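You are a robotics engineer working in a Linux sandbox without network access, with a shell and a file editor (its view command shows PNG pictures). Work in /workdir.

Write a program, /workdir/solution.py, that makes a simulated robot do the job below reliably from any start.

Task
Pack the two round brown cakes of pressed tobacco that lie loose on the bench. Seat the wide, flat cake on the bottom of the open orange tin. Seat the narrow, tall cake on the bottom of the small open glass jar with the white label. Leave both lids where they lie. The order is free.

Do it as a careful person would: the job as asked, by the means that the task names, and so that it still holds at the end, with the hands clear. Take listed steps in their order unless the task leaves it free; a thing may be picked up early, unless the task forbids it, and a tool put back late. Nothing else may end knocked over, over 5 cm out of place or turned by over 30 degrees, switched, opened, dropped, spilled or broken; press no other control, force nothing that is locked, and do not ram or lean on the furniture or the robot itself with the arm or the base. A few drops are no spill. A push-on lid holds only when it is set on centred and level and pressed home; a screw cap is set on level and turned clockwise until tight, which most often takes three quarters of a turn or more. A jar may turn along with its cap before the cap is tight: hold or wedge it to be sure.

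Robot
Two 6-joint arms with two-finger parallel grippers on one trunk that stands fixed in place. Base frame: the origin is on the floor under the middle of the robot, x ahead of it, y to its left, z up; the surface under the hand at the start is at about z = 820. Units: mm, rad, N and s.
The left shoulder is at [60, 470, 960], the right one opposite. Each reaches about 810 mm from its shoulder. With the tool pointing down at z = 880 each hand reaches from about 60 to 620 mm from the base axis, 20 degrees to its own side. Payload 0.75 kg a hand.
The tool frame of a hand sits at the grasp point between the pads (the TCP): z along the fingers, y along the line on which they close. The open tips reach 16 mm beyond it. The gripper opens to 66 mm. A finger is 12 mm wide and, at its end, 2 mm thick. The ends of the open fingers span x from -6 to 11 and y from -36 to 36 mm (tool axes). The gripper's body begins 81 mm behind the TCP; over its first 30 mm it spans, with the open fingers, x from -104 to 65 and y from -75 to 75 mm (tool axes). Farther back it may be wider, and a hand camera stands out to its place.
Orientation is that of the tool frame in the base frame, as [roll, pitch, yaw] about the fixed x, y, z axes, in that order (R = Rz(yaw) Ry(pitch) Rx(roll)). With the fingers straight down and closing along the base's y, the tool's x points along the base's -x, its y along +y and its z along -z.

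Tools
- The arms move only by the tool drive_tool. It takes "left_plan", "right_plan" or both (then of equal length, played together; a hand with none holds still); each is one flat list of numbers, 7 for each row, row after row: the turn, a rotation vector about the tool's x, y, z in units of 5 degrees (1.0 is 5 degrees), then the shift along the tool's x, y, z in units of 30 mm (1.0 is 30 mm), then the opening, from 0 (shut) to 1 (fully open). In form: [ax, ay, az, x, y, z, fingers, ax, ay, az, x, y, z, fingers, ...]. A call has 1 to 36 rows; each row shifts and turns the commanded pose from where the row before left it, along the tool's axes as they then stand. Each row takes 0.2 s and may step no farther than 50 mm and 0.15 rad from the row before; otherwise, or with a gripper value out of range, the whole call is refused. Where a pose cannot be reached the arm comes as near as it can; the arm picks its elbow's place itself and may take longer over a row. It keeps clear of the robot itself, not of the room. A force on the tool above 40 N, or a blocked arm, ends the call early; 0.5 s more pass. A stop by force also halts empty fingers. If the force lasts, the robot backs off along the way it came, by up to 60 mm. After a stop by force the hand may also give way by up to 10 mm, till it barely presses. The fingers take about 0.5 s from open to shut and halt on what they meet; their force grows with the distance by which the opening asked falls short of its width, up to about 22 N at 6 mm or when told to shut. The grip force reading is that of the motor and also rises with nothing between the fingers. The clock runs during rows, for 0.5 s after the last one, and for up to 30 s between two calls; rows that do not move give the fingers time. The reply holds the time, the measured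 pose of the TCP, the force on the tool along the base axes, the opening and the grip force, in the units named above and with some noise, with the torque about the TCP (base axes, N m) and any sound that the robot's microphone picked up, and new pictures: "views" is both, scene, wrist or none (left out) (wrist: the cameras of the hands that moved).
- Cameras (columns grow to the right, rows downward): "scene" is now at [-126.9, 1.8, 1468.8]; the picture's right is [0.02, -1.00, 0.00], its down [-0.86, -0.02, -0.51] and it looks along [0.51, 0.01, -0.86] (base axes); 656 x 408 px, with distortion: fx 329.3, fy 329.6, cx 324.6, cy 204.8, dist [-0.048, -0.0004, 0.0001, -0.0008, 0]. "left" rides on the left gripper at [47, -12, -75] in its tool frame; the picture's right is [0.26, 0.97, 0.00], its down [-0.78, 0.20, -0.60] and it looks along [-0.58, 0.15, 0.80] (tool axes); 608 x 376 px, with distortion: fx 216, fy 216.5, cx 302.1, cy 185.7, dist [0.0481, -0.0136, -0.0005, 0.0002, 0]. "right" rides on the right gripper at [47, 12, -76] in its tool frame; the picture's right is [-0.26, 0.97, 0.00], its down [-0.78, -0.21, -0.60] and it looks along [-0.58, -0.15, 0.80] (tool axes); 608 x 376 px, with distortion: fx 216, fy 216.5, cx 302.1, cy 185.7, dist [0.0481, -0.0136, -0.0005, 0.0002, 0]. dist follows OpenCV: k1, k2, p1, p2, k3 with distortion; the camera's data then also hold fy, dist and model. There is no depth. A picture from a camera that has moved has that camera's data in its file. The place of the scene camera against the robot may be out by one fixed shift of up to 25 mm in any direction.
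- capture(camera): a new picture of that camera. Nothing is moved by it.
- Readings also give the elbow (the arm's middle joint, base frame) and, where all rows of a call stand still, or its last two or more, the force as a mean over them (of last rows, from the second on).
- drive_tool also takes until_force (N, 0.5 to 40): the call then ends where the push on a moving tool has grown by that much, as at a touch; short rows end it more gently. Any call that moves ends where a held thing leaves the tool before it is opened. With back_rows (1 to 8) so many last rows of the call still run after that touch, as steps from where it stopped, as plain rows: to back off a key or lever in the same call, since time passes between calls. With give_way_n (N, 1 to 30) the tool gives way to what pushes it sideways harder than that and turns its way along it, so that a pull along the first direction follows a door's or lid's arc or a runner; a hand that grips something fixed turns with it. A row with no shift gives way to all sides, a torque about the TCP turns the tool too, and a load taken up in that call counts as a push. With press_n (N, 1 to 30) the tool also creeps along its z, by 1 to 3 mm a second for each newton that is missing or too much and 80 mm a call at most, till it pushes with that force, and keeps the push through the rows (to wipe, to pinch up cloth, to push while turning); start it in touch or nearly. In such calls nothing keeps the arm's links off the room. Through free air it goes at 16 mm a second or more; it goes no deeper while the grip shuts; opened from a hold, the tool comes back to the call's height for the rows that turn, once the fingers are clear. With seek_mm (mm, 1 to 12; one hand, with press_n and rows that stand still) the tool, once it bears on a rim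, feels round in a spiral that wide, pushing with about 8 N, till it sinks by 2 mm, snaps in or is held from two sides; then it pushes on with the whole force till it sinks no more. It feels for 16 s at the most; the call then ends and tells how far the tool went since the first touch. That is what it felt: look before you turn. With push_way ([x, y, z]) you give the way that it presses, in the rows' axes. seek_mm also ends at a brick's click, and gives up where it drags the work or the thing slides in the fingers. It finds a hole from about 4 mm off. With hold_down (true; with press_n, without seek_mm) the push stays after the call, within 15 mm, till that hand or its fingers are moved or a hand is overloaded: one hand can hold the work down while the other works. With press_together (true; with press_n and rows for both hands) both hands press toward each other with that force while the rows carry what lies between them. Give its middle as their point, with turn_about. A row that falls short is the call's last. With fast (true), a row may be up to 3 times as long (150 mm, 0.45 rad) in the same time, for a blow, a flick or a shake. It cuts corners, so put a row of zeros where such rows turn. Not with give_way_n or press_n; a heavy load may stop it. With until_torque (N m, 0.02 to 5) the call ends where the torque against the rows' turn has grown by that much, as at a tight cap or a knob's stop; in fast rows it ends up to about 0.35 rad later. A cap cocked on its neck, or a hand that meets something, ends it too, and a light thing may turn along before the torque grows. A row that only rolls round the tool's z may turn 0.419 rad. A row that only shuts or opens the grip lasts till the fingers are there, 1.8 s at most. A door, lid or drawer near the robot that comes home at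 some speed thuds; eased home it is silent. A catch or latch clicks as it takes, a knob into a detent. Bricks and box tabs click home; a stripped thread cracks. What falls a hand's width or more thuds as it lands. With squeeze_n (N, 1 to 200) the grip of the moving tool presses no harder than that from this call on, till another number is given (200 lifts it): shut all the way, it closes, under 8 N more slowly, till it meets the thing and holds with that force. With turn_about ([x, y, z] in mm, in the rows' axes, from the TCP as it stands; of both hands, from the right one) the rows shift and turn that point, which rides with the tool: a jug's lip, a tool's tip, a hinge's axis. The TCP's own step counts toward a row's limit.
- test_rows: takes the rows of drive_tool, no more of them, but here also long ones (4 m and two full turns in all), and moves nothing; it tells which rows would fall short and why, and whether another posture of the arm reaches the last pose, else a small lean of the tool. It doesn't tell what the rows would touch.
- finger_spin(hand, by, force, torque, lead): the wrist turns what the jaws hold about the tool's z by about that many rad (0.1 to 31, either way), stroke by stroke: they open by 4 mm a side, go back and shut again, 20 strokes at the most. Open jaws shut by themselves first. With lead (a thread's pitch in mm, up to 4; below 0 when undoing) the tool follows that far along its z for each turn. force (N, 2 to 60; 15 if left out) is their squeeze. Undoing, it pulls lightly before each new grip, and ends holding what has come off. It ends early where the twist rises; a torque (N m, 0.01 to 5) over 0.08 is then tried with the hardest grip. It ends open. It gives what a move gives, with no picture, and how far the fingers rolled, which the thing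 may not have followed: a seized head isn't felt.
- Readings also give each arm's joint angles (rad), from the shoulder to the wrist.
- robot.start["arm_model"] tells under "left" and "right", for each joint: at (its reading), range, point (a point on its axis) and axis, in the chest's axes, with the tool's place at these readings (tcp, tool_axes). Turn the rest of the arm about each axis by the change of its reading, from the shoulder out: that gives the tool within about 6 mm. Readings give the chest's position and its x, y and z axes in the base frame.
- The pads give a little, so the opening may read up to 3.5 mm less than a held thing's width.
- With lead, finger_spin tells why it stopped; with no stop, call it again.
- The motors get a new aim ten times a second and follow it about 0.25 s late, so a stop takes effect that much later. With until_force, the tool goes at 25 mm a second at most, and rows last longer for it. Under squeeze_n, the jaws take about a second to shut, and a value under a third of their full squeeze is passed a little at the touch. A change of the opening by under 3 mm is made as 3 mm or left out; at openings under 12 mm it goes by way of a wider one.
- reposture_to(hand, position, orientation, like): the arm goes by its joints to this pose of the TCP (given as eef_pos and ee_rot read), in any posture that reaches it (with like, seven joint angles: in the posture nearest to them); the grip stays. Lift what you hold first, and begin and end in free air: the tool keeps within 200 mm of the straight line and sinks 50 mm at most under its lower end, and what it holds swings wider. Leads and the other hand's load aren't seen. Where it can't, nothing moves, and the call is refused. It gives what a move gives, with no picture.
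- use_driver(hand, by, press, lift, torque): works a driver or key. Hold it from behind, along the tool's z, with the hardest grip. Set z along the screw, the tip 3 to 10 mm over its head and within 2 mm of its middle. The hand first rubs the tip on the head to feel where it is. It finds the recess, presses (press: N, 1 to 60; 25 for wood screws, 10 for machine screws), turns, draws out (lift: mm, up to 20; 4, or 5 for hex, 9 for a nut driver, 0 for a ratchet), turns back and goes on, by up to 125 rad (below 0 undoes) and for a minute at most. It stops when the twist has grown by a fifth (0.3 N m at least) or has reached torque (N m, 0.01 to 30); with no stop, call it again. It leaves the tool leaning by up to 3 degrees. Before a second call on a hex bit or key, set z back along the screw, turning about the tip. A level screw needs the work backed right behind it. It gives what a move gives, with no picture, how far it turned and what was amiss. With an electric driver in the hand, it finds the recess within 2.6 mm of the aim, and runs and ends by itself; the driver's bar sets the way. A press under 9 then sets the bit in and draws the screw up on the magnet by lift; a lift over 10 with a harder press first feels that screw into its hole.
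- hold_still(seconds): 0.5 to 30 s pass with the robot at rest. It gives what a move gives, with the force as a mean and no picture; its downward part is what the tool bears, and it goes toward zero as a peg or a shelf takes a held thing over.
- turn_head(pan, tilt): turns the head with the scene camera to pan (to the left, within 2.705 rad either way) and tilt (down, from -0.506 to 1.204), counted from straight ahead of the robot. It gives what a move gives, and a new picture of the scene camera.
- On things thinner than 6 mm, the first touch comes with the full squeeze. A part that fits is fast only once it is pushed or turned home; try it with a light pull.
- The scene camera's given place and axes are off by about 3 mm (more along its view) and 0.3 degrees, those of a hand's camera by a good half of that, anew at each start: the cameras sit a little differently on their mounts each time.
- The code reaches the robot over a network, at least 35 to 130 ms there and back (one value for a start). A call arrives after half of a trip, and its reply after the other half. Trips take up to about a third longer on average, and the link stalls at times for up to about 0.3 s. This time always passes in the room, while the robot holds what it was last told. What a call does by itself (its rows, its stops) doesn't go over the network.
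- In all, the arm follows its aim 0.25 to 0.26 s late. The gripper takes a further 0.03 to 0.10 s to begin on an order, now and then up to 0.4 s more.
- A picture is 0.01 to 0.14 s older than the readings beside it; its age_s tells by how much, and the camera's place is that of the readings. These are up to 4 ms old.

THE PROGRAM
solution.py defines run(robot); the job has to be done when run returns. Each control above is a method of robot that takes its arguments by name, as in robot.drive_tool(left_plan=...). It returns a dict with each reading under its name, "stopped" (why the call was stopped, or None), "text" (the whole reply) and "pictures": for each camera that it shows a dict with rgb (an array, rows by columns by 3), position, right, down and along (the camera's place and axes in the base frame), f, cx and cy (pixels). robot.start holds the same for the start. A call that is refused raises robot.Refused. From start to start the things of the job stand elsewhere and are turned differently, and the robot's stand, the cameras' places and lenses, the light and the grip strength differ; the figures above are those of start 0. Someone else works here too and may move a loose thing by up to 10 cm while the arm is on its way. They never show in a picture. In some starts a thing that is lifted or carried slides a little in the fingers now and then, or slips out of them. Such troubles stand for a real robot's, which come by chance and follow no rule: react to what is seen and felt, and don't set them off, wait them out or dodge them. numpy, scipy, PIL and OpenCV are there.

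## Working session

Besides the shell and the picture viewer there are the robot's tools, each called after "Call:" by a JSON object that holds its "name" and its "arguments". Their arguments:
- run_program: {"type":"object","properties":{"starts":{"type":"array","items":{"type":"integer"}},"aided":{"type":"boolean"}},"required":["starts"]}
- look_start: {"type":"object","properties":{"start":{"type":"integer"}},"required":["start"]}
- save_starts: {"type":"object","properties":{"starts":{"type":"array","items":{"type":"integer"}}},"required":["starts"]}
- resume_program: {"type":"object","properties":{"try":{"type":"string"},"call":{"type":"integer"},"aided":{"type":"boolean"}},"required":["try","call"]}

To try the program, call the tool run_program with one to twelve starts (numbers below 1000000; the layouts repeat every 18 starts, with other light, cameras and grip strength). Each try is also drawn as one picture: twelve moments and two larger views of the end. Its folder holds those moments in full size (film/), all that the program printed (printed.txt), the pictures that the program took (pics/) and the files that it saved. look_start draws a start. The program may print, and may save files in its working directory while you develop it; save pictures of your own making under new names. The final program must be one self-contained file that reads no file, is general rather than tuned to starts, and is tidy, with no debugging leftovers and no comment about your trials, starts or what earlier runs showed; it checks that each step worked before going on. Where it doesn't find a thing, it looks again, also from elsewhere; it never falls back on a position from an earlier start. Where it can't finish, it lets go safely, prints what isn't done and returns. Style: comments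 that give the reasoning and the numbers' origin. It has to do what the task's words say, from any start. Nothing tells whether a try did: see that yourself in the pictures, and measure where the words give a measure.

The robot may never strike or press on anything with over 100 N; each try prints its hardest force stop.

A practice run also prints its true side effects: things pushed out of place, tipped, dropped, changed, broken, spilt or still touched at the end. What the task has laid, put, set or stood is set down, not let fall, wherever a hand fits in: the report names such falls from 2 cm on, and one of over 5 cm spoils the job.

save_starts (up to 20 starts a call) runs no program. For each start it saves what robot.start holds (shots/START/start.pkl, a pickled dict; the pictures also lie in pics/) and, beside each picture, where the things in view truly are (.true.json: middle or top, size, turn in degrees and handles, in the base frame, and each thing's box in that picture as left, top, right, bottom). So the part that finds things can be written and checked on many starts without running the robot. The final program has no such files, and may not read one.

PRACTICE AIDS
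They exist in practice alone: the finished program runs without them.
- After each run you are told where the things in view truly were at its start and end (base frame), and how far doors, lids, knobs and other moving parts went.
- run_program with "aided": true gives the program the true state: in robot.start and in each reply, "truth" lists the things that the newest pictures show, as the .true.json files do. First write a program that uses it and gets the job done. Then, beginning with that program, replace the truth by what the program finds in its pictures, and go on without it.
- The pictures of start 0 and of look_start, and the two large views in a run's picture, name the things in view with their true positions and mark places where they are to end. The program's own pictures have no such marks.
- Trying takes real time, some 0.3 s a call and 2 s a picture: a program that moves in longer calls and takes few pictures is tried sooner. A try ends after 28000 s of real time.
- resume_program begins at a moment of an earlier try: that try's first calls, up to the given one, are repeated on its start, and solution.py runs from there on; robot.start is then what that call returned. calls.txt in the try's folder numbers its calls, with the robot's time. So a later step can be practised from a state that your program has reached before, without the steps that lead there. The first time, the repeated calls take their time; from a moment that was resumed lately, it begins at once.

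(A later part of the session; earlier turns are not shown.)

View /tmp/a.png

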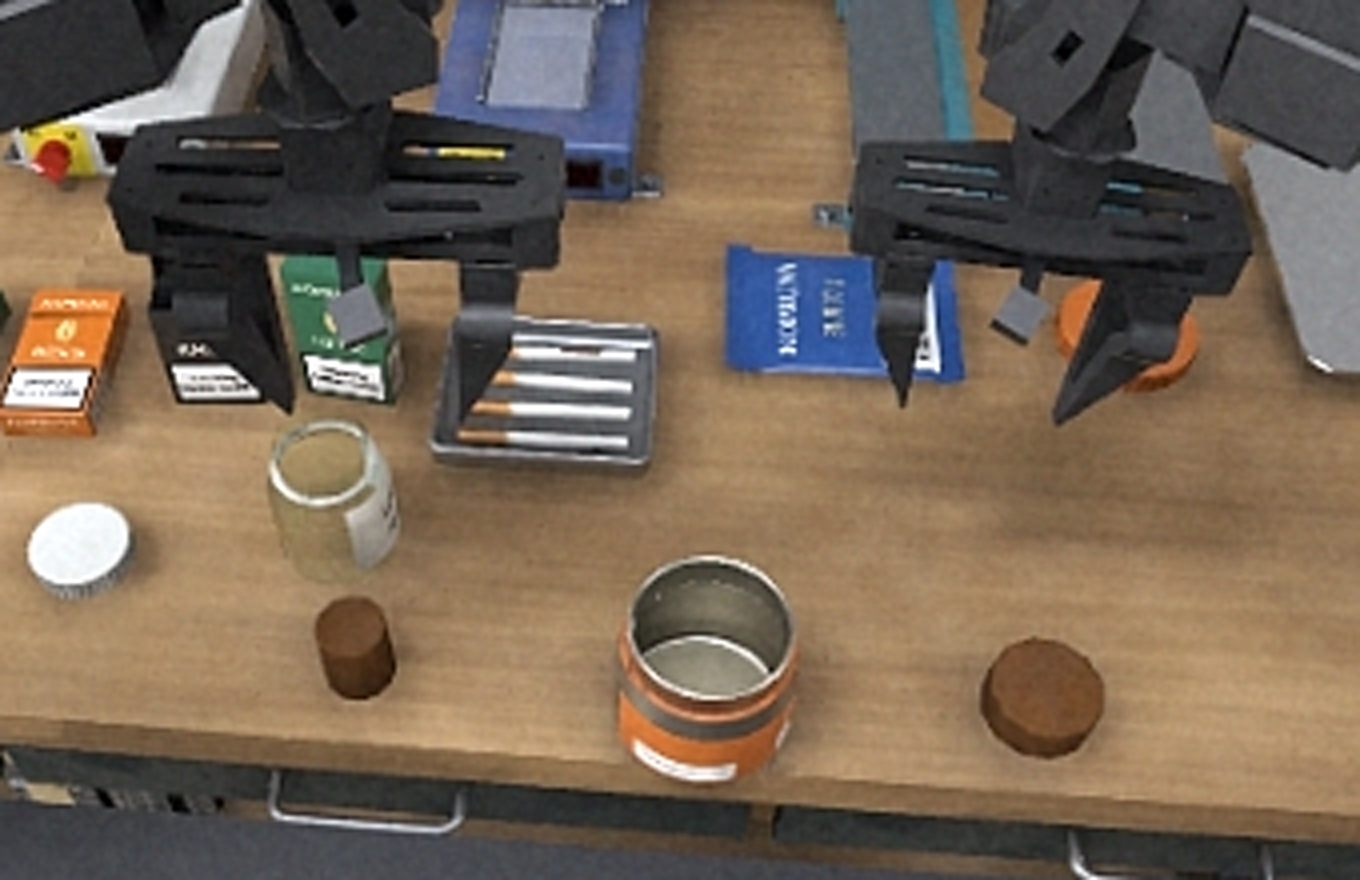

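View /tmp/b.png

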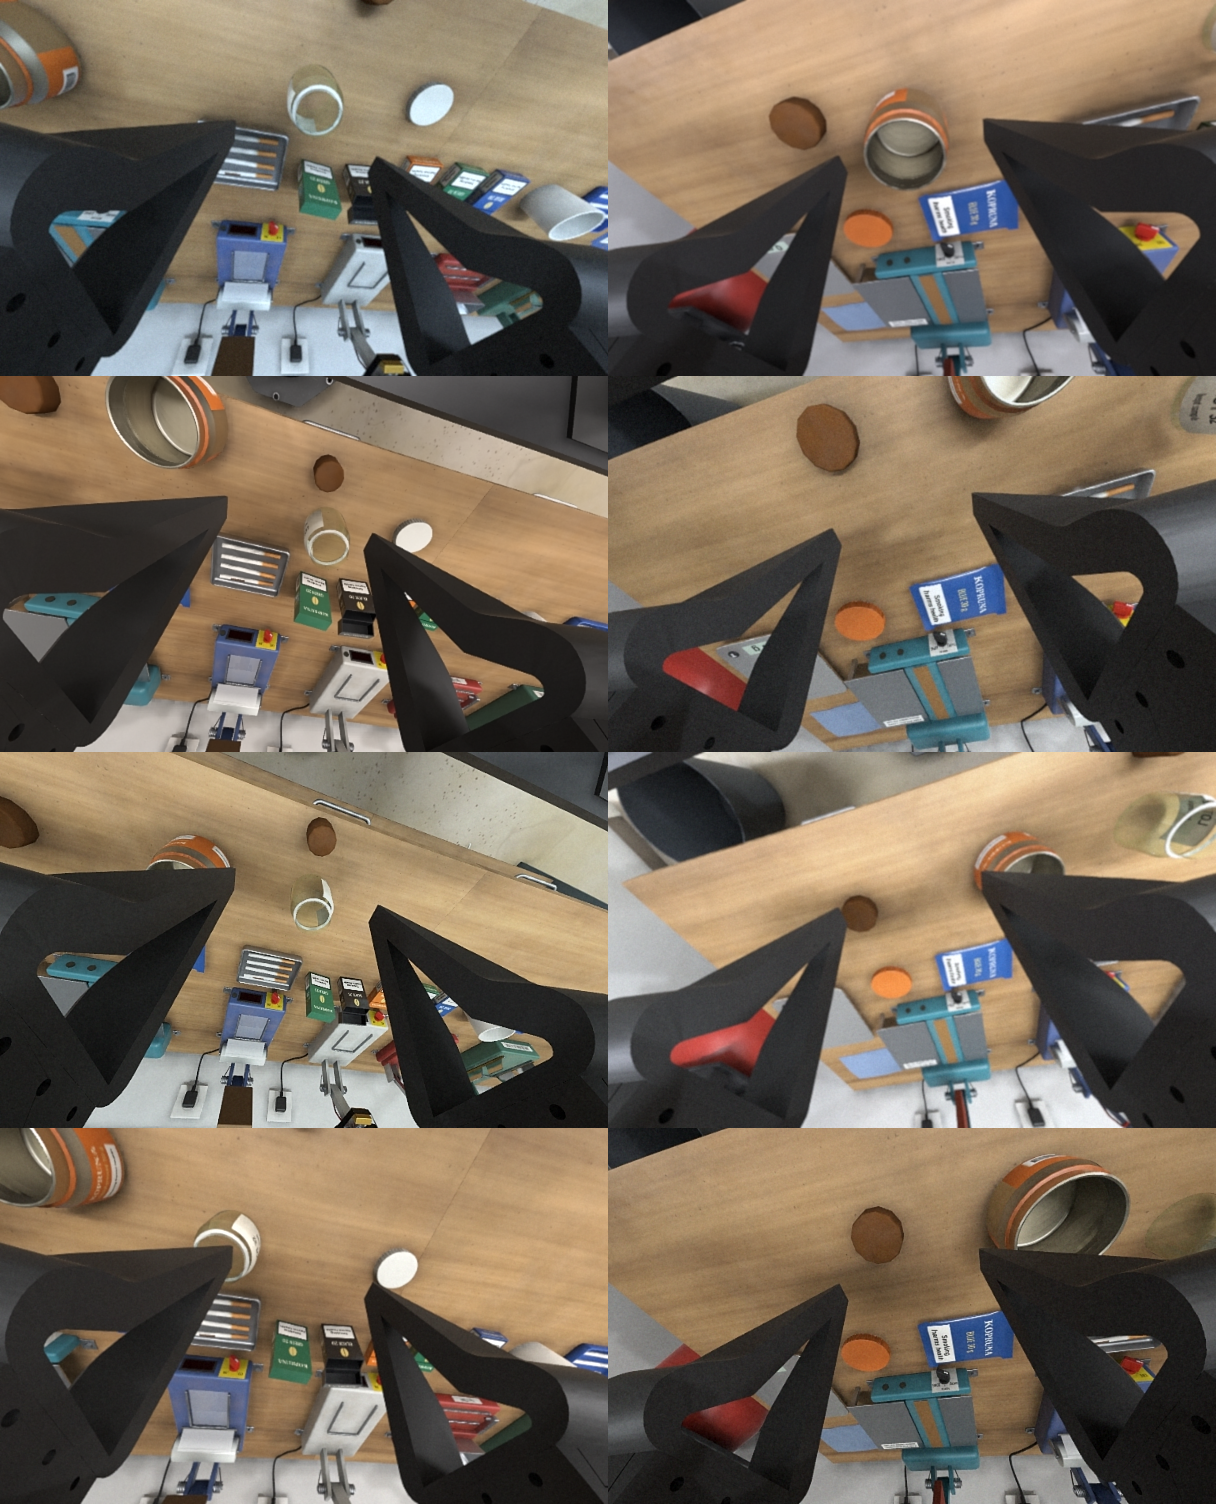

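```bash
mkdir -p /workdir/dev; cd /workdir; cat > solution.py <<'EOF'
import numpy as np, pickle
from scipy.spatial.transform import Rotation as Rot

def pose(r, h):
    return np.array(r[h+'_eef_pos'],float), Rot.from_euler('xyz', r[h+'_ee_rot']).as_matrix()

def rows(p0,R0,p1,R1,grip,step=30,n=None,still=0):
    rv=Rot.from_matrix(R0.T@R1).as_rotvec()
    n=n or max(1,int(np.ceil(max(np.linalg.norm(p1-p0)/step,np.linalg.norm(rv)/0.12))))
    out=[];R=R0
    for i in range(n):
        d=R.T@((p1-p0)/n)
        out+=list(rv/n/np.radians(5))+list(d/30)+[grip]
        R=R@Rot.from_rotvec(rv/n).as_matrix()
    out+=[0,0,0,0,0,0,grip]*still
    return [float(x) for x in out]
DOWN=np.diag([-1.,1,-1])
def run(robot):
    log=[]
    T=robot.start['truth']
    print(type(T), str(T)[:300])
    r=robot.start
    def things(r):
        T=r['truth']
        return T
    cmd={h:pose(r,h) for h in ('left','right')}
    def go(h,p,R,g,views=None,tag='',**k):
        p=np.array(p,float)
        kw={h+'_plan':rows(*cmd[h],p,R,g,still=2)}
        if views: kw['views']=views
        r=robot.drive_tool(**kw,**k)
        cmd[h]=(p,R)
        pp,RR=pose(r,h)
        print(tag,h,'t',r['time_s'],'cmd',p,'err',(pp-p).round(1),np.degrees(Rot.from_matrix(RR@R.T).as_rotvec()).round(2),'F',r[h+'_wrist_force'],'w',r[h+'_grip_width'],r['stopped'])
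        log.append((tag,h,p,R,r))
        return r
    r=go('right',cmd['right'][0],cmd['right'][1],1,tag='null')
    print(r['text']); print(r.keys())
    r=go('right',cmd['right'][0],cmd['right'][1],1,tag='null')
    r=go('right',cmd['right'][0],cmd['right'][1],1,tag='null')
    for h,c,v in (('right',(345,-285),(386,-156)),('left',(249,201),(366,165))):
        go(h,[*c,980],DOWN,1,'wrist','cake980')
        go(h,[*c,920],DOWN,1,'wrist','cake920')
        go(h,[*c,900],DOWN,1,'wrist','cake900')
        go(h,[*c,1000],DOWN,1,None,'up')
        go(h,[*v,1000],DOWN,1,'wrist','ves1000')
        go(h,[*v,960],DOWN,1,'wrist','ves960')
        go(h,[v[0]+40,v[1],960],DOWN,1,'wrist','ves960b')
        for i in range(4):
            go(h,[v[0]+40-2*(i+1),v[1],960],DOWN,1,None,'small')
        for i in range(4):
            go(h,[v[0]+32,v[1]+2*(i+1),960],DOWN,1,None,'small')
        go(h,[v[0]+32,v[1]+8,1020],DOWN,0.5,'wrist','half')
        go(h,[v[0]+32,v[1]+8,1020],DOWN,0.0,'both','shut')
    pickle.dump(log,open('log.pkl','wb'))
EOF
```

```text
(no output)
```

Call:
{"name": "run_program", "arguments": {"starts": [0], "aided": true}}

```text
start 0: the program ran to its end; ended at 49 s after 37 calls; force stops 0; side effects: none; picture: runs/002_start0/film.png
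truly, at the start (base frame, mm): pressed tobacco cake middle [345.0, -285.0, 832.0], turned 77.0 degrees; tin open top [386.0, -156.0, 824.0], turned 45.0 degrees; pressed tobacco cake middle [249.0, 201.0, 842.0], turned -89.0 degrees; jar top [366.0, 165.0, 824.0], turned 41.0 degrees; tobacco tin middle [386.0, -156.0, 861.0], turned 45.0 degrees; sample jar middle [366.0, 165.0, 864.0], turned 41.0 degrees; second flip-top pack lid middle [490.0, 200.0, 915.0], turned to -0.0 degrees (shut 0.0, open 130.0); cigarette middle [450.0, 80.0, 828.0], turned -89.0 degrees; flip-top pack middle [490.0, 200.0, 860.0], turned -98.0 degrees; cigarette middle [473.0, 80.0, 828.0], turned -88.0 degrees; flip-top pack lid middle [510.0, 283.0, 904.0], turned to 115.0 degrees (shut 0.0, open 130.0); cigarette tray middle [485.0, 80.0, 829.0], turned -90.0 degrees; cigarette middle [496.0, 80.0, 828.0], turned -91.0 degrees; flip-top pack middle [480.0, 280.0, 860.0], turned -85.0 degrees; tobacco pouch middle [554.0, -100.0, 826.0]; lid middle [350.0, 330.0, 827.0], turned -90.0 degrees
truly, at the end (base frame, mm): pressed tobacco cake middle [345.0, -285.0, 832.0], turned 77.0 degrees; tin open top [386.0, -156.0, 824.0], turned 45.0 degrees; pressed tobacco cake middle [249.0, 201.0, 842.0], turned -89.0 degrees; jar top [366.0, 165.0, 824.0], turned 41.0 degrees; second flip-top pack lid middle [490.0, 200.0, 915.0], turned to -0.0 degrees (shut 0.0, open 130.0); sample jar middle [366.0, 165.0, 864.0], turned 41.0 degrees; tobacco tin middle [386.0, -156.0, 861.0], turned 45.0 degrees; flip-top pack middle [490.0, 200.0, 860.0], turned -98.0 degrees; flip-top pack lid middle [510.0, 283.0, 904.0], turned to 115.0 degrees (shut 0.0, open 130.0); flip-top pack middle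 [480.0, 280.0, 860.0], turned -85.0 degrees; cigarette middle [450.0, 80.0, 828.0], turned -89.0 degrees; cigarette middle [473.0, 80.0, 828.0], turned -88.0 degrees; cigarette tray middle [485.0, 80.0, 829.0], turned -90.0 degrees; cigarette middle [496.0, 80.0, 828.0], turned -91.0 degrees; torn cigarette middle [519.0, 80.0, 828.0], turned -87.0 degrees; tobacco pouch middle [554.0, -100.0, 826.0]
truly, parts that move: second flip-top pack lid turns from 0 (shut) to 130 (open) degrees: -0 at the start, -0 to -0 on the way, -0 at the end; flip-top pack lid turns from 0 (shut) to 130 (open) degrees: 115 at the start, 115 to 115 on the way, 115 at the end; stationery drawer slides from 0 (shut) to 348 (open) mm: 0 at the start, 0 to 0 on the way, 0 at the end; pouch sealer timer dial turns from 0 (shut) to 120 (open) degrees: 0 at the start, 0 to 0 on the way, 0 at the end; pouch drawer slides from 0 (shut) to 348 (open) mm: 0 at the start, 0 to 0 on the way, 0 at the end
all right t 21.4 cmd [ 418. -152.  960.] err [-0.5 -1.5 -2.8] [-0.09  0.4  -0.09] F [-7.1, -6.4, -3.6] w 66.0 None
small right t 22.5 cmd [ 418. -150.  960.] err [-0.1 -1.1 -0.2] [ 0.21  0.11 -0.09] F [-12.7, -11.1, -6.0] w 66.0 None
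small right t 23.6 cmd [ 418. -148.  960.] err [-0.2 -1.5  1.1] [ 0.32 -0.   -0.09] F [-12.5, -11.5, -5.5] w 66.0 None
half right t 25.0 cmd [ 418. -148. 1020.] err [ 0.8 -0.8 -3.2] [ 0.03  0.29 -0.09] F [-2.9, -2.3, -4.2] w 33.0 None
shut right t 26.3 cmd [ 418. -148. 1020.] err [ 0.5 -1.1 -2.9] [-0.09  0.4  -0.09] F [-7.5, -6.5, -6.4] w 0.0 None
cake980 left t 28.3 cmd [249. 201. 980.] err [ 1.4  0.  -3.5] [ 0.78  0.4  -0.09] F [9.2, -10.0, 2.3] w 66.0 None
cake920 left t 29.7 cmd [249. 201. 920.] err [ 2.1 -0.9  5.4] [-0.61 -0.57 -0.09] F [1.9, -1.0, 6.3] w 66.0 None
cake900 left t 30.8 cmd [249. 201. 900.] err [ 2.5 -1.5  5.7] [-0.61 -0.57 -0.09] F [1.3, -0.6, 6.3] w 66.0 None
up left t 32.6 cmd [ 249.  201. 1000.] err [-0.3  2.  -7. ] [ 1.07  0.57 -0.15] F [-0.3, -0.7, -7.7] w 66.0 None
ves1000 left t 34.5 cmd [ 366.  165. 1000.] err [-2.3  0.8  2.7] [-0.09 -0.23  0.02] F [-10.8, 11.7, -5.4] w 66.0 None
ves960 left t 35.9 cmd [366. 165. 960.] err [ 0.4 -0.8  6.4] [-0.43 -0.4   0.03] F [0.5, -1.5, 6.4] w 66.0 None
ves960b left t 37.2 cmd [406. 165. 960.] err [-2.   0.3  3.2] [-0.09 -0.11  0.02] F [-13.4, 10.8, -4.5] w 66.0 None
small left t 38.4 cmd [404. 165. 960.] err [0.  0.3 3.2] [-0.09 -0.11  0.02] F [-2.5, 0.9, 1.8] w 66.0 None
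small left t 39.5 cmd [402. 165. 960.] err [1.2 0.6 2.2] [-0.03 -0.    0.02] F [5.2, -5.3, 4.5] w 66.0 None
small left t 40.7 cmd [400. 165. 960.] err [ 1.6 -0.1  1. ] [ 0.09  0.17 -0.09] F [6.5, -5.7, 3.7] w 66.0 None
small left t 41.8 cmd [398. 165. 960.] err [ 1.6  0.2 -1.7] [ 0.26  0.4  -0.09] F [7.9, -7.3, 3.5] w 66.0 None
small left t 43.0 cmd [398. 167. 960.] err [ 0.5 -0.7 -4.1] [ 0.49  0.57 -0.09] F [9.8, -10.4, 3.1] w 66.0 None
small left t 44.1 cmd [398. 169. 960.] err [ 0.  -1.8 -5.6] [ 0.61  0.8  -0.1 ] F [11.1, -10.0, 3.5] w 66.0 None
small left t 45.2 cmd [398. 171. 960.] err [ 0.5 -1.9 -7.1] [ 0.72  0.92 -0.04] F [12.5, -11.3, 3.3] w 66.0 None
small left t 46.4 cmd [398. 173. 960.] err [  0.2  -1.1 -10.2] [0.89 1.09 0.01] F [13.5, -13.1, 1.6] w 66.0 None
half left t 47.7 cmd [ 398.  173. 1020.] err [  0.4  -0.4 -13.8] [0.89 1.2  0.08] F [-0.2, 0.5, -8.1] w 33.0 None
shut left t 49.1 cmd [ 398.  173. 1020.] err [  0.5  -0.7 -12.8] [0.78 1.09 0.08] F [-1.2, 0.0, -8.1] w 0.0 None
```

```bash
cd /workdir/runs/002_start0; ls . pics | head -60; head -60 printed.txt | cut -c1-260
```

```text
.:
calls.txt
film
film.png
log.pkl
pics
printed.txt
solution.py

pics:
000_left.json
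000_left.png
000_right.json
000_right.png
000_scene.json
000_scene.png
004_right.json
004_right.png
006_right.json
006_right.png
007_right.json
007_right.png
009_right.json
009_right.png
011_right.json
011_right.png
012_right.json
012_right.png
023_right.json
023_right.png
024_right.json
024_right.png
024_scene.json
024_scene.png
025_left.json
025_left.png
026_left.json
026_left.png
027_left.json
027_left.png
030_left.json
030_left.png
031_left.json
031_left.png
032_left.json
032_left.png
043_left.json
043_left.png
044_left.json
044_left.png
044_scene.json
044_scene.png
<class 'list'> [{'name': 'pressed tobacco cake', 'centre': [345.0, -285.0, 832.0], 'size': [60.0, 60.0, 24.0], 'yaw': 77.0, 'tilt': 0, 'foot_top_z': [820.0, 844.0]}, {'name': 'tin open', 'top': [386.0, -156.0, 824.0], 'size': [64.0, 64.0], 'yaw': 45.0}, {'name
null right t 1.2 cmd [ 330.1 -127.5 1015.4] err [-0.1  0.  -0.1] [-0.    0.11 -0.  ] F [5.6, 6.4, 3.5] w 66.0 None
time_s: 1.2
left_eef_pos: [327.8, 134.2, 1058.2]
left_ee_rot: [3.133, -0.007, 3.14]
left_wrist_force: [1.1, 0.5, -0.5]
left_mean force: [0.23, -0.3, 0.11]
left_torque: [0.09, 0.25, -0.01]
left_grip_width: 66.0
left_gripper_force: 0.1
left_joint angles: [0.897, 0.253, 0.0, 1.244, 0.0, 1.656, 0.894]
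left_elbow: [143.0, 365.9, 1236.0]
right_eef_pos: [330.0, -127.5, 1015.3]
right_ee_rot: [-3.131, -0.009, -3.14]
right_wrist_force: [5.6, 6.4, 3.5]
right_mean force: [4.94, 5.93, 3.54]
right_torque: [-0.19, 0.26, -0.01]
right_grip_width: 66.0
right_gripper_force: 0.1
right_joint angles: [0.902, 0.278, 0.0, 1.351, 0.0, 1.527, 0.901]
right_elbow: [146.1, -361.1, 1231.9]
right joints allow a turn about the tool's z of: [2.094, -3.84]
chest position: [0.2, 0.0, 960.0]
chest axes: [[1.0, 0.0, 0.0], [0.0, 1.0, 0.0], [0.0, 0.0, 1.0]]
head pan, tilt: [0.023, 1.037]
dict_keys(['stopped', 'text', 'time_s', 'left_eef_pos', 'left_ee_rot', 'left_wrist_force', 'left_mean force', 'left_torque', 'left_grip_width', 'left_gripper_force', 'left_joint angles', 'left_elbow', 'right_eef_pos', 'right_ee_rot', 'right_wrist_force', 'righ
null right t 2.3 cmd [ 330.1 -127.5 1015.4] err [-0.2 -0.1 -0.2] [-0.11  0.11  0.  ] F [4.2, 5.8, 3.5] w 66.0 None
null right t 3.4 cmd [ 330.1 -127.5 1015.4] err [-0.2 -0.1 -0.3] [-0.11  0.11  0.  ] F [3.9, 6.0, 2.8] w 66.0 None
cake980 right t 5.6 cmd [ 345. -285.  980.] err [-0.2  0.8 -3.6] [-0.21  0.69 -0.09] F [12.3, 10.3, 2.3] w 66.0 None
cake920 right t 6.9 cmd [ 345. -285.  920.] err [0.5 1.3 6.4] [ 0.66 -0.69 -0.09] F [1.9, 2.6, 6.7] w 66.0 None
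cake900 right t 8.1 cmd [ 345. -285.  900.] err [0.6 1.5 5.6] [ 0.66 -0.69 -0.09] F [2.7, 1.5, 7.2] w 66.0 None
up right t 9.8 cmd [ 345. -285. 1000.] err [-1.2 -0.6 -8. ] [-0.32  0.92 -0.09] F [-0.8, 0.7, -8.4] w 66.0 None
ves1000 right t 11.8 cmd [ 386. -156. 1000.] err [-0.6 -1.6  2.1] [ 0.49 -0.17 -0.09] F [-13.0, -13.1, -7.2] w 66.0 None
ves960 right t 13.1 cmd [ 386. -156.  960.] err [ 0.8 -0.1  6.7] [ 0.72 -0.4  -0.09] F [3.4, 2.6, 6.8] w 66.0 None
ves960b right t 14.5 cmd [ 426. -156.  960.] err [-1.7  0.3  2.5] [ 0.55 -0.17 -0.21] F [-15.7, -12.3, -5.2] w 66.0 None
small right t 15.7 cmd [ 424. -156.  960.] err [0.4 0.3 2.6] [ 0.55 -0.17 -0.21] F [-5.6, -5.1, -1.6] w 66.0 None
small right t 16.8 cmd [ 422. -156.  960.] err [2.1 0.5 2.4] [ 0.43 -0.17 -0.09] F [5.7, 5.0, 4.1] w 66.0 None
small right t 17.9 cmd [ 420. -156.  960.] err [1.8 0.2 0. ] [ 0.09  0.23 -0.09] F [9.3, 8.1, 5.3] w 66.0 None
small right t 19.1 cmd [ 418. -156.  960.] err [ 1.6 -0.2 -3. ] [-0.09  0.4  -0.09] F [11.7, 7.9, 4.1] w 66.0 None
small right t 20.2 cmd [ 418. -154.  960.] err [ 0.9 -0.9 -2.9] [-0.09  0.4  -0.09] F [2.0, 0.6, -0.9] w 66.0 None
small right t 21.4 cmd [ 418. -152.  960.] err [-0.5 -1.5 -2.8] [-0.09  0.4  -0.09] F [-7.1, -6.4, -3.6] w 66.0 None
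small right t 22.5 cmd [ 418. -150.  960.] err [-0.1 -1.1 -0.2] [ 0.21  0.11 -0.09] F [-12.7, -11.1, -6.0] w 66.0 None
small right t 23.6 cmd [ 418. -148.  960.] err [-0.2 -1.5  1.1] [ 0.32 -0.   -0.09] F [-12.5, -11.5, -5.5] w 66.0 None
half right t 25.0 cmd [ 418. -148. 1020.] err [ 0.8 -0.8 -3.2] [ 0.03  0.29 -0.09] F [-2.9, -2.3, -4.2] w 33.0 None
shut right t 26.3 cmd [ 418. -148. 1020.] err [ 0.5 -1.1 -2.9] [-0.09  0.4  -0.09] F [-7.5, -6.5, -6.4] w 0.0 None
cake980 left t 28.3 cmd [249. 201. 980.] err [ 1.4  0.  -3.5] [ 0.78  0.4  -0.09] F [9.2, -10.0, 2.3] w 66.0 None
cake920 left t 29.7 cmd [249. 201. 920.] err [ 2.1 -0.9  5.4] [-0.61 -0.57 -0.09] F [1.9, -1.0, 6.3] w 66.0 None
cake900 left t 30.8 cmd [249. 201. 900.] err [ 2.5 -1.5  5.7] [-0.61 -0.57 -0.09] F [1.3, -0.6, 6.3] w 66.0 None
up left t 32.6 cmd [ 249.  201. 1000.] err [-0.3  2.  -7. ] [ 1.07  0.57 -0.15] F [-0.3, -0.7, -7.7] w 66.0 None
ves1000 left t 34.5 cmd [ 366.  165. 1000.] err [-2.3  0.8  2.7] [-0.09 -0.23  0.02] F [-10.8, 11.7, -5.4] w 66.0 None
ves960 left t 35.9 cmd [366. 165. 960.] err [ 0.4 -0.8  6.4] [-0.43 -0.4   0.03] F [0.5, -1.5, 6.4] w 66.0 None
ves960b left t 37.2 cmd [406. 165. 960.] err [-2.   0.3  3.2] [-0.09 -0.11  0.02] F [-13.4, 10.8, -4.5] w 66.0 None
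small left t 38.4 cmd [404. 165. 960.] err [0.  0.3 3.2] [-0.09 -0.11  0.02] F [-2.5, 0.9, 1.8] w 66.0 None
small left t 39.5 cmd [402. 165. 960.] err [1.2 0.6 2.2] [-0.03 -0.    0.02] F [5.2, -5.3, 4.5] w 66.0 None
small left t 40.7 cmd [400. 165. 960.] err [ 1.6 -0.1  1. ] [ 0.09  0.17 -0.09] F [6.5, -5.7, 3.7] w 66.0 None
small left t 41.8 cmd [398. 165. 960.] err [ 1.6  0.2 -1.7] [ 0.26  0.4  -0.09] F [7.9, -7.3, 3.5] w 66.0 None
small left t 43.0 cmd [398. 167. 960.] err [ 0.5 -0.7 -4.1] [ 0.49  0.57 -0.09] F [9.8, -10.4, 3.1] w 66.0 None
small left t 44.1 cmd [398. 169. 960.] err [ 0.  -1.8 -5.6] [ 0.61  0.8  -0.1 ] F [11.1, -10.0, 3.5] w 66.0 None
small left t 45.2 cmd [398. 171. 960.] err [ 0.5 -1.9 -7.1] [ 0.72  0.92 -0.04] F [12.5, -11.3, 3.3] w 66.0 None
small left t 46.4 cmd [398. 173. 960.] err [  0.2  -1.1 -10.2] [0.89 1.09 0.01] F [13.5, -13.1, 1.6] w 66.0 None
```

```bash
cd /workdir/runs/002_start0/pics; python3 -c "
import cv2,numpy as np
n=['004_right','007_right','011_right','012_right','025_left','027_left','031_left','032_left']
ims=[cv2.imread(x+'.png') for x in n]
cv2.imwrite('/tmp/b.png',np.vstack([np.hstack(ims[i:i+2]) for i in (0,2,4,6)]))
"
```

```text
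(no output)
```

View /tmp/b.png

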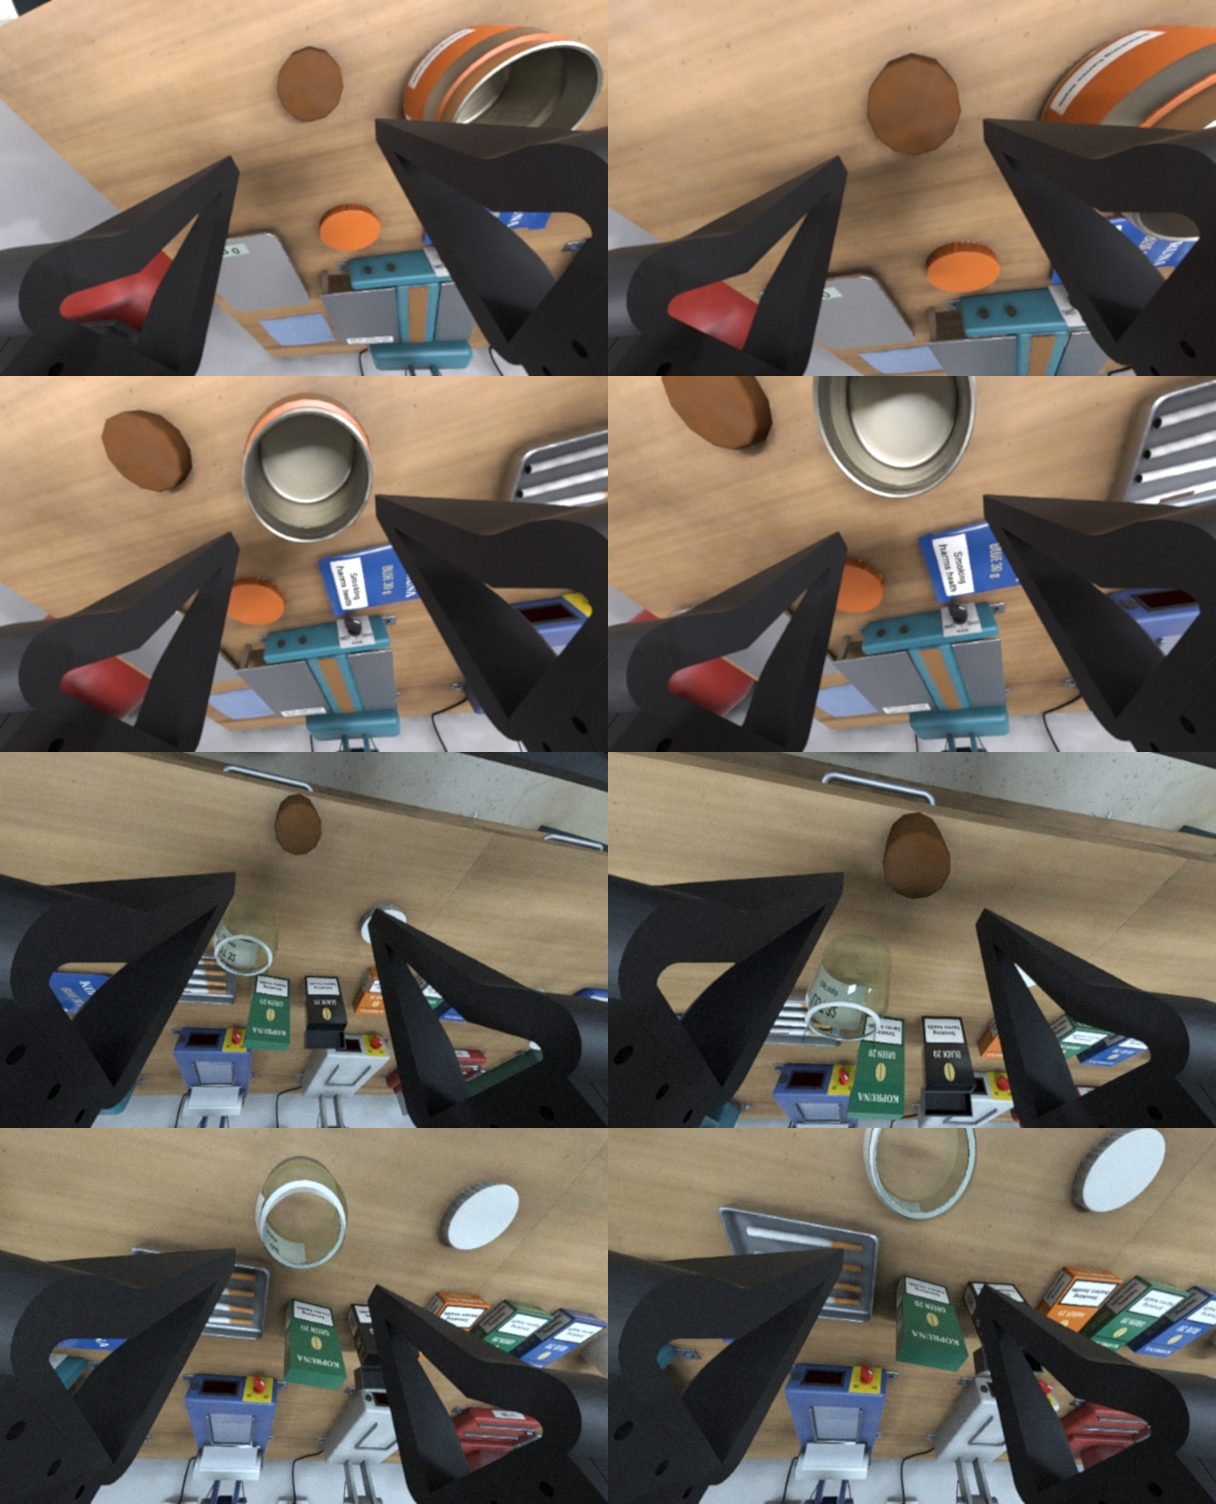

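```bash
cd /workdir; cat > dev/util.py <<'EOF'
import numpy as np, cv2, json, pickle
from scipy.spatial.transform import Rotation as Rot
def K(c): return np.array([[c['f'],0,c['cx']],[0,c['fy'],c['cy']],[0,0,1.]])
def Rc(c):
    M=np.array([c['right'],c['down'],c['along']],float).T
    u,s,v=np.linalg.svd(M); return u@v
def proj(c,P):
    P=np.atleast_2d(np.asarray(P,float))
    X=(P-np.asarray(c['position']))@Rc(c)
    return cv2.projectPoints(X,np.zeros(3),np.zeros(3),K(c),np.asarray(c['dist'],float))[0].reshape(-1,2)
def rays(c,uv):
    n=cv2.undistortPointsIter(np.asarray(uv,float).reshape(-1,1,2),K(c),np.asarray(c['dist'],float),None,None,(3,50,1e-9)).reshape(-1,2)
    return np.c_[n,np.ones(len(n))]@Rc(c).T
def onplane(c,uv,z):
    d=rays(c,uv); o=np.asarray(c['position'],float)
    return o+d*((z-o[2])/d[:,2])[:,None]
def ortho(c,cx,cy,z,half,res):
    g=np.arange(-half,half,res)+res/2
    X,Y=np.meshgrid(cx-g,cy-g,indexing='ij')
    uv=proj(c,np.c_[X.ravel(),Y.ravel(),np.full(X.size,z)]).astype(np.float32).reshape(len(g),len(g),2)
    return cv2.remap(c['rgb'],uv[...,0],uv[...,1],cv2.INTER_CUBIC)
def save(n,rgb): cv2.imwrite(n,np.ascontiguousarray(rgb[...,::-1]))
EOF
python3 -c "
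import sys; sys.path.insert(0,'dev')
from util import *
L=pickle.load(open('runs/002_start0/log.pkl','rb'))
D={(t,h):r for t,h,p,R,r in L}
def grid(im,res,half):
    im=im.copy()
    for k in range(-half,half,10):
        i=int((k+half)/res)
        im[i,:]=im[i,:]//2+np.array([0,100,0],np.uint8); im[:,i]=im[:,i]//2+np.array([0,100,0],np.uint8)
    return im
o=[]
for tag,h,c in (('ves960','right',(386,-156,903)),('ves960','left',(366,165,908))):
    o.append(grid(ortho(D[tag,h]['pictures'][h],*c,60,0.2),0.2,60))
S=pickle.load(open('shots/3/start.pkl','rb'))['pictures']['scene']
o2=[grid(ortho(S,264,-19,903,60,0.2),0.2,60),grid(ortho(S,355,187,908,60,0.2),0.2,60)]
save('/tmp/b.png',np.vstack([np.hstack(o),np.hstack(o2)]))
for k in (('ves960','right'),('ves960','left')): print(D[k]['pictures'][k[1]]['position'])
"
```

```text
[ 337.9 -144.7 1042. ]
[ 319.5  152.5 1041.4]
```

View /tmp/b.png

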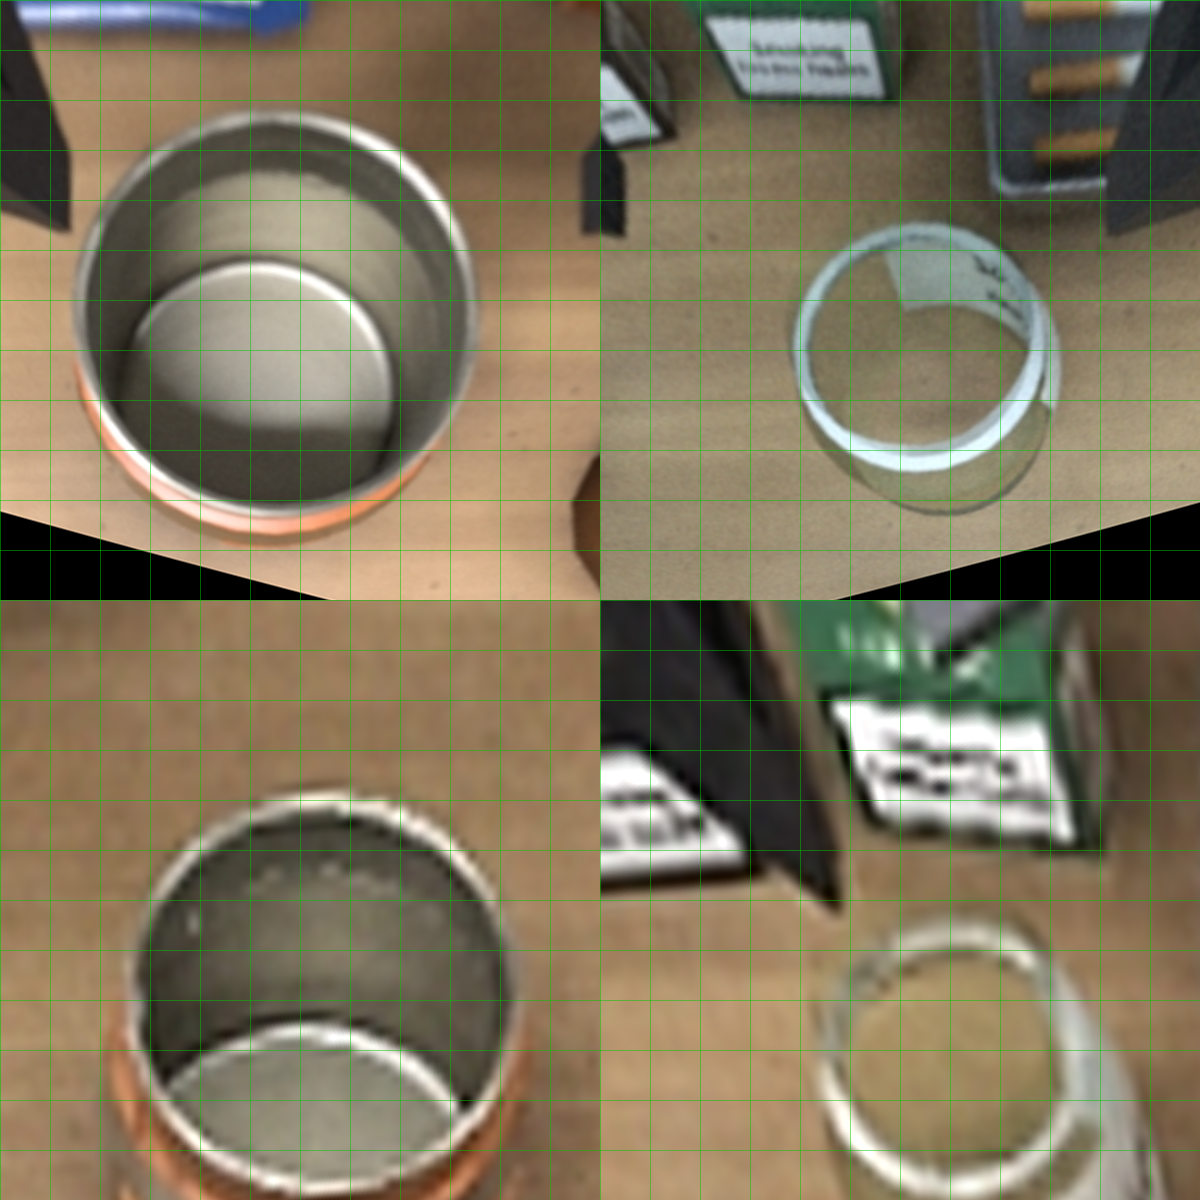

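```bash
cd /workdir; python3 -c "
import sys; sys.path.insert(0,'dev')
from util import *
L=pickle.load(open('runs/002_start0/log.pkl','rb'))
D={(t,h):r for t,h,p,R,r in L}
a=D['cake900','left']['pictures']['left']['rgb'][170:300,180:310]
b=D['ves960','left']['pictures']['left']['rgb'][20:150,240:370]
o=[cv2.resize(x,(600,600),interpolation=cv2.INTER_CUBIC) for x in (a,b)]
# finger profile: project on plane x=const in tool frame
r=D['ves960b','right']; c=dict(r['pictures']['right'])
p=np.array(r['right_eef_pos']);R=Rot.from_euler('xyz',r['right_ee_rot']).as_matrix()
c['position']=R.T@(c['position']-p)
for k in ('right','down','along'): c[k]=R.T@c[k]
print(c['position'],c['right'],c['down'],c['along'])
ys=np.arange(-90,90,0.15);zs=np.arange(-60,30,0.15)
Z,Y=np.meshgrid(zs,ys,indexing='ij')
uv=proj(c,np.c_[np.full(Z.size,6.),Y.ravel(),Z.ravel()]).astype(np.float32).reshape(*Z.shape,2)
im=cv2.remap(c['rgb'],uv[...,0],uv[...,1],cv2.INTER_CUBIC)
im=(255*(im/255.)**0.5).astype(np.uint8)
for k in range(-90,90,10): im[:,int((k+90)/.15)]=(0,200,0)
for k in range(-60,30,10): im[int((k+60)/.15)]=(0,200,0)
save('/tmp/b.png',np.vstack([np.hstack(o),im[:,:1200]]))
"
```

```text
[ 48.51530067  12.24910678 -75.43185656] [-2.54254838e-01  9.67058911e-01  5.39267723e-04] [-0.77494922 -0.20339233 -0.59845642] [-0.57861906 -0.15260618  0.80121245]
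```

View /tmp/b.png

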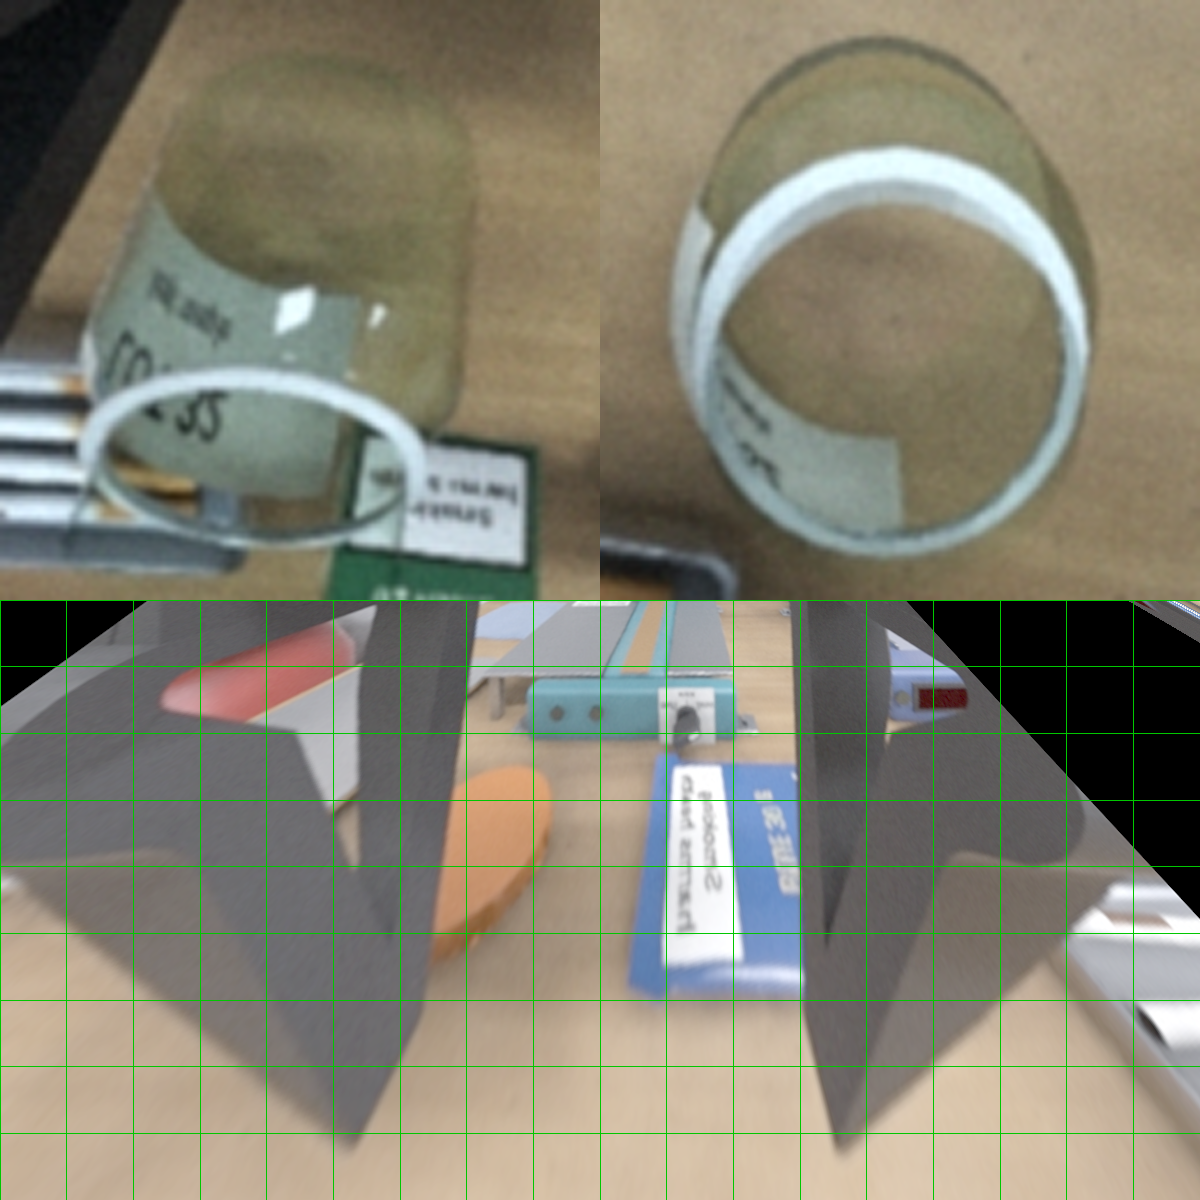

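```bash
cd /workdir; python3 -c "
import sys; sys.path.insert(0,'dev')
from util import *
L=pickle.load(open('runs/002_start0/log.pkl','rb'))
D={(t,h):r for t,h,p,R,r in L}
o=[]
for t in ('ves960b','half','shut'):
    a=D[t,'right']['pictures']['right']['rgb'][100:210,190:430]
    a=cv2.resize(a,None,fx=5,fy=5,interpolation=cv2.INTER_CUBIC)
    a=(255*(a/255.)**0.6).astype(np.uint8)
    a[::50]=a[::50]//2+np.array([0,100,0],np.uint8);a[:,::50]=a[:,::50]//2+np.array([0,100,0],np.uint8)
    o.append(a)
save('/tmp/b.png',np.vstack(o))
"
```

```text
(no output)
```

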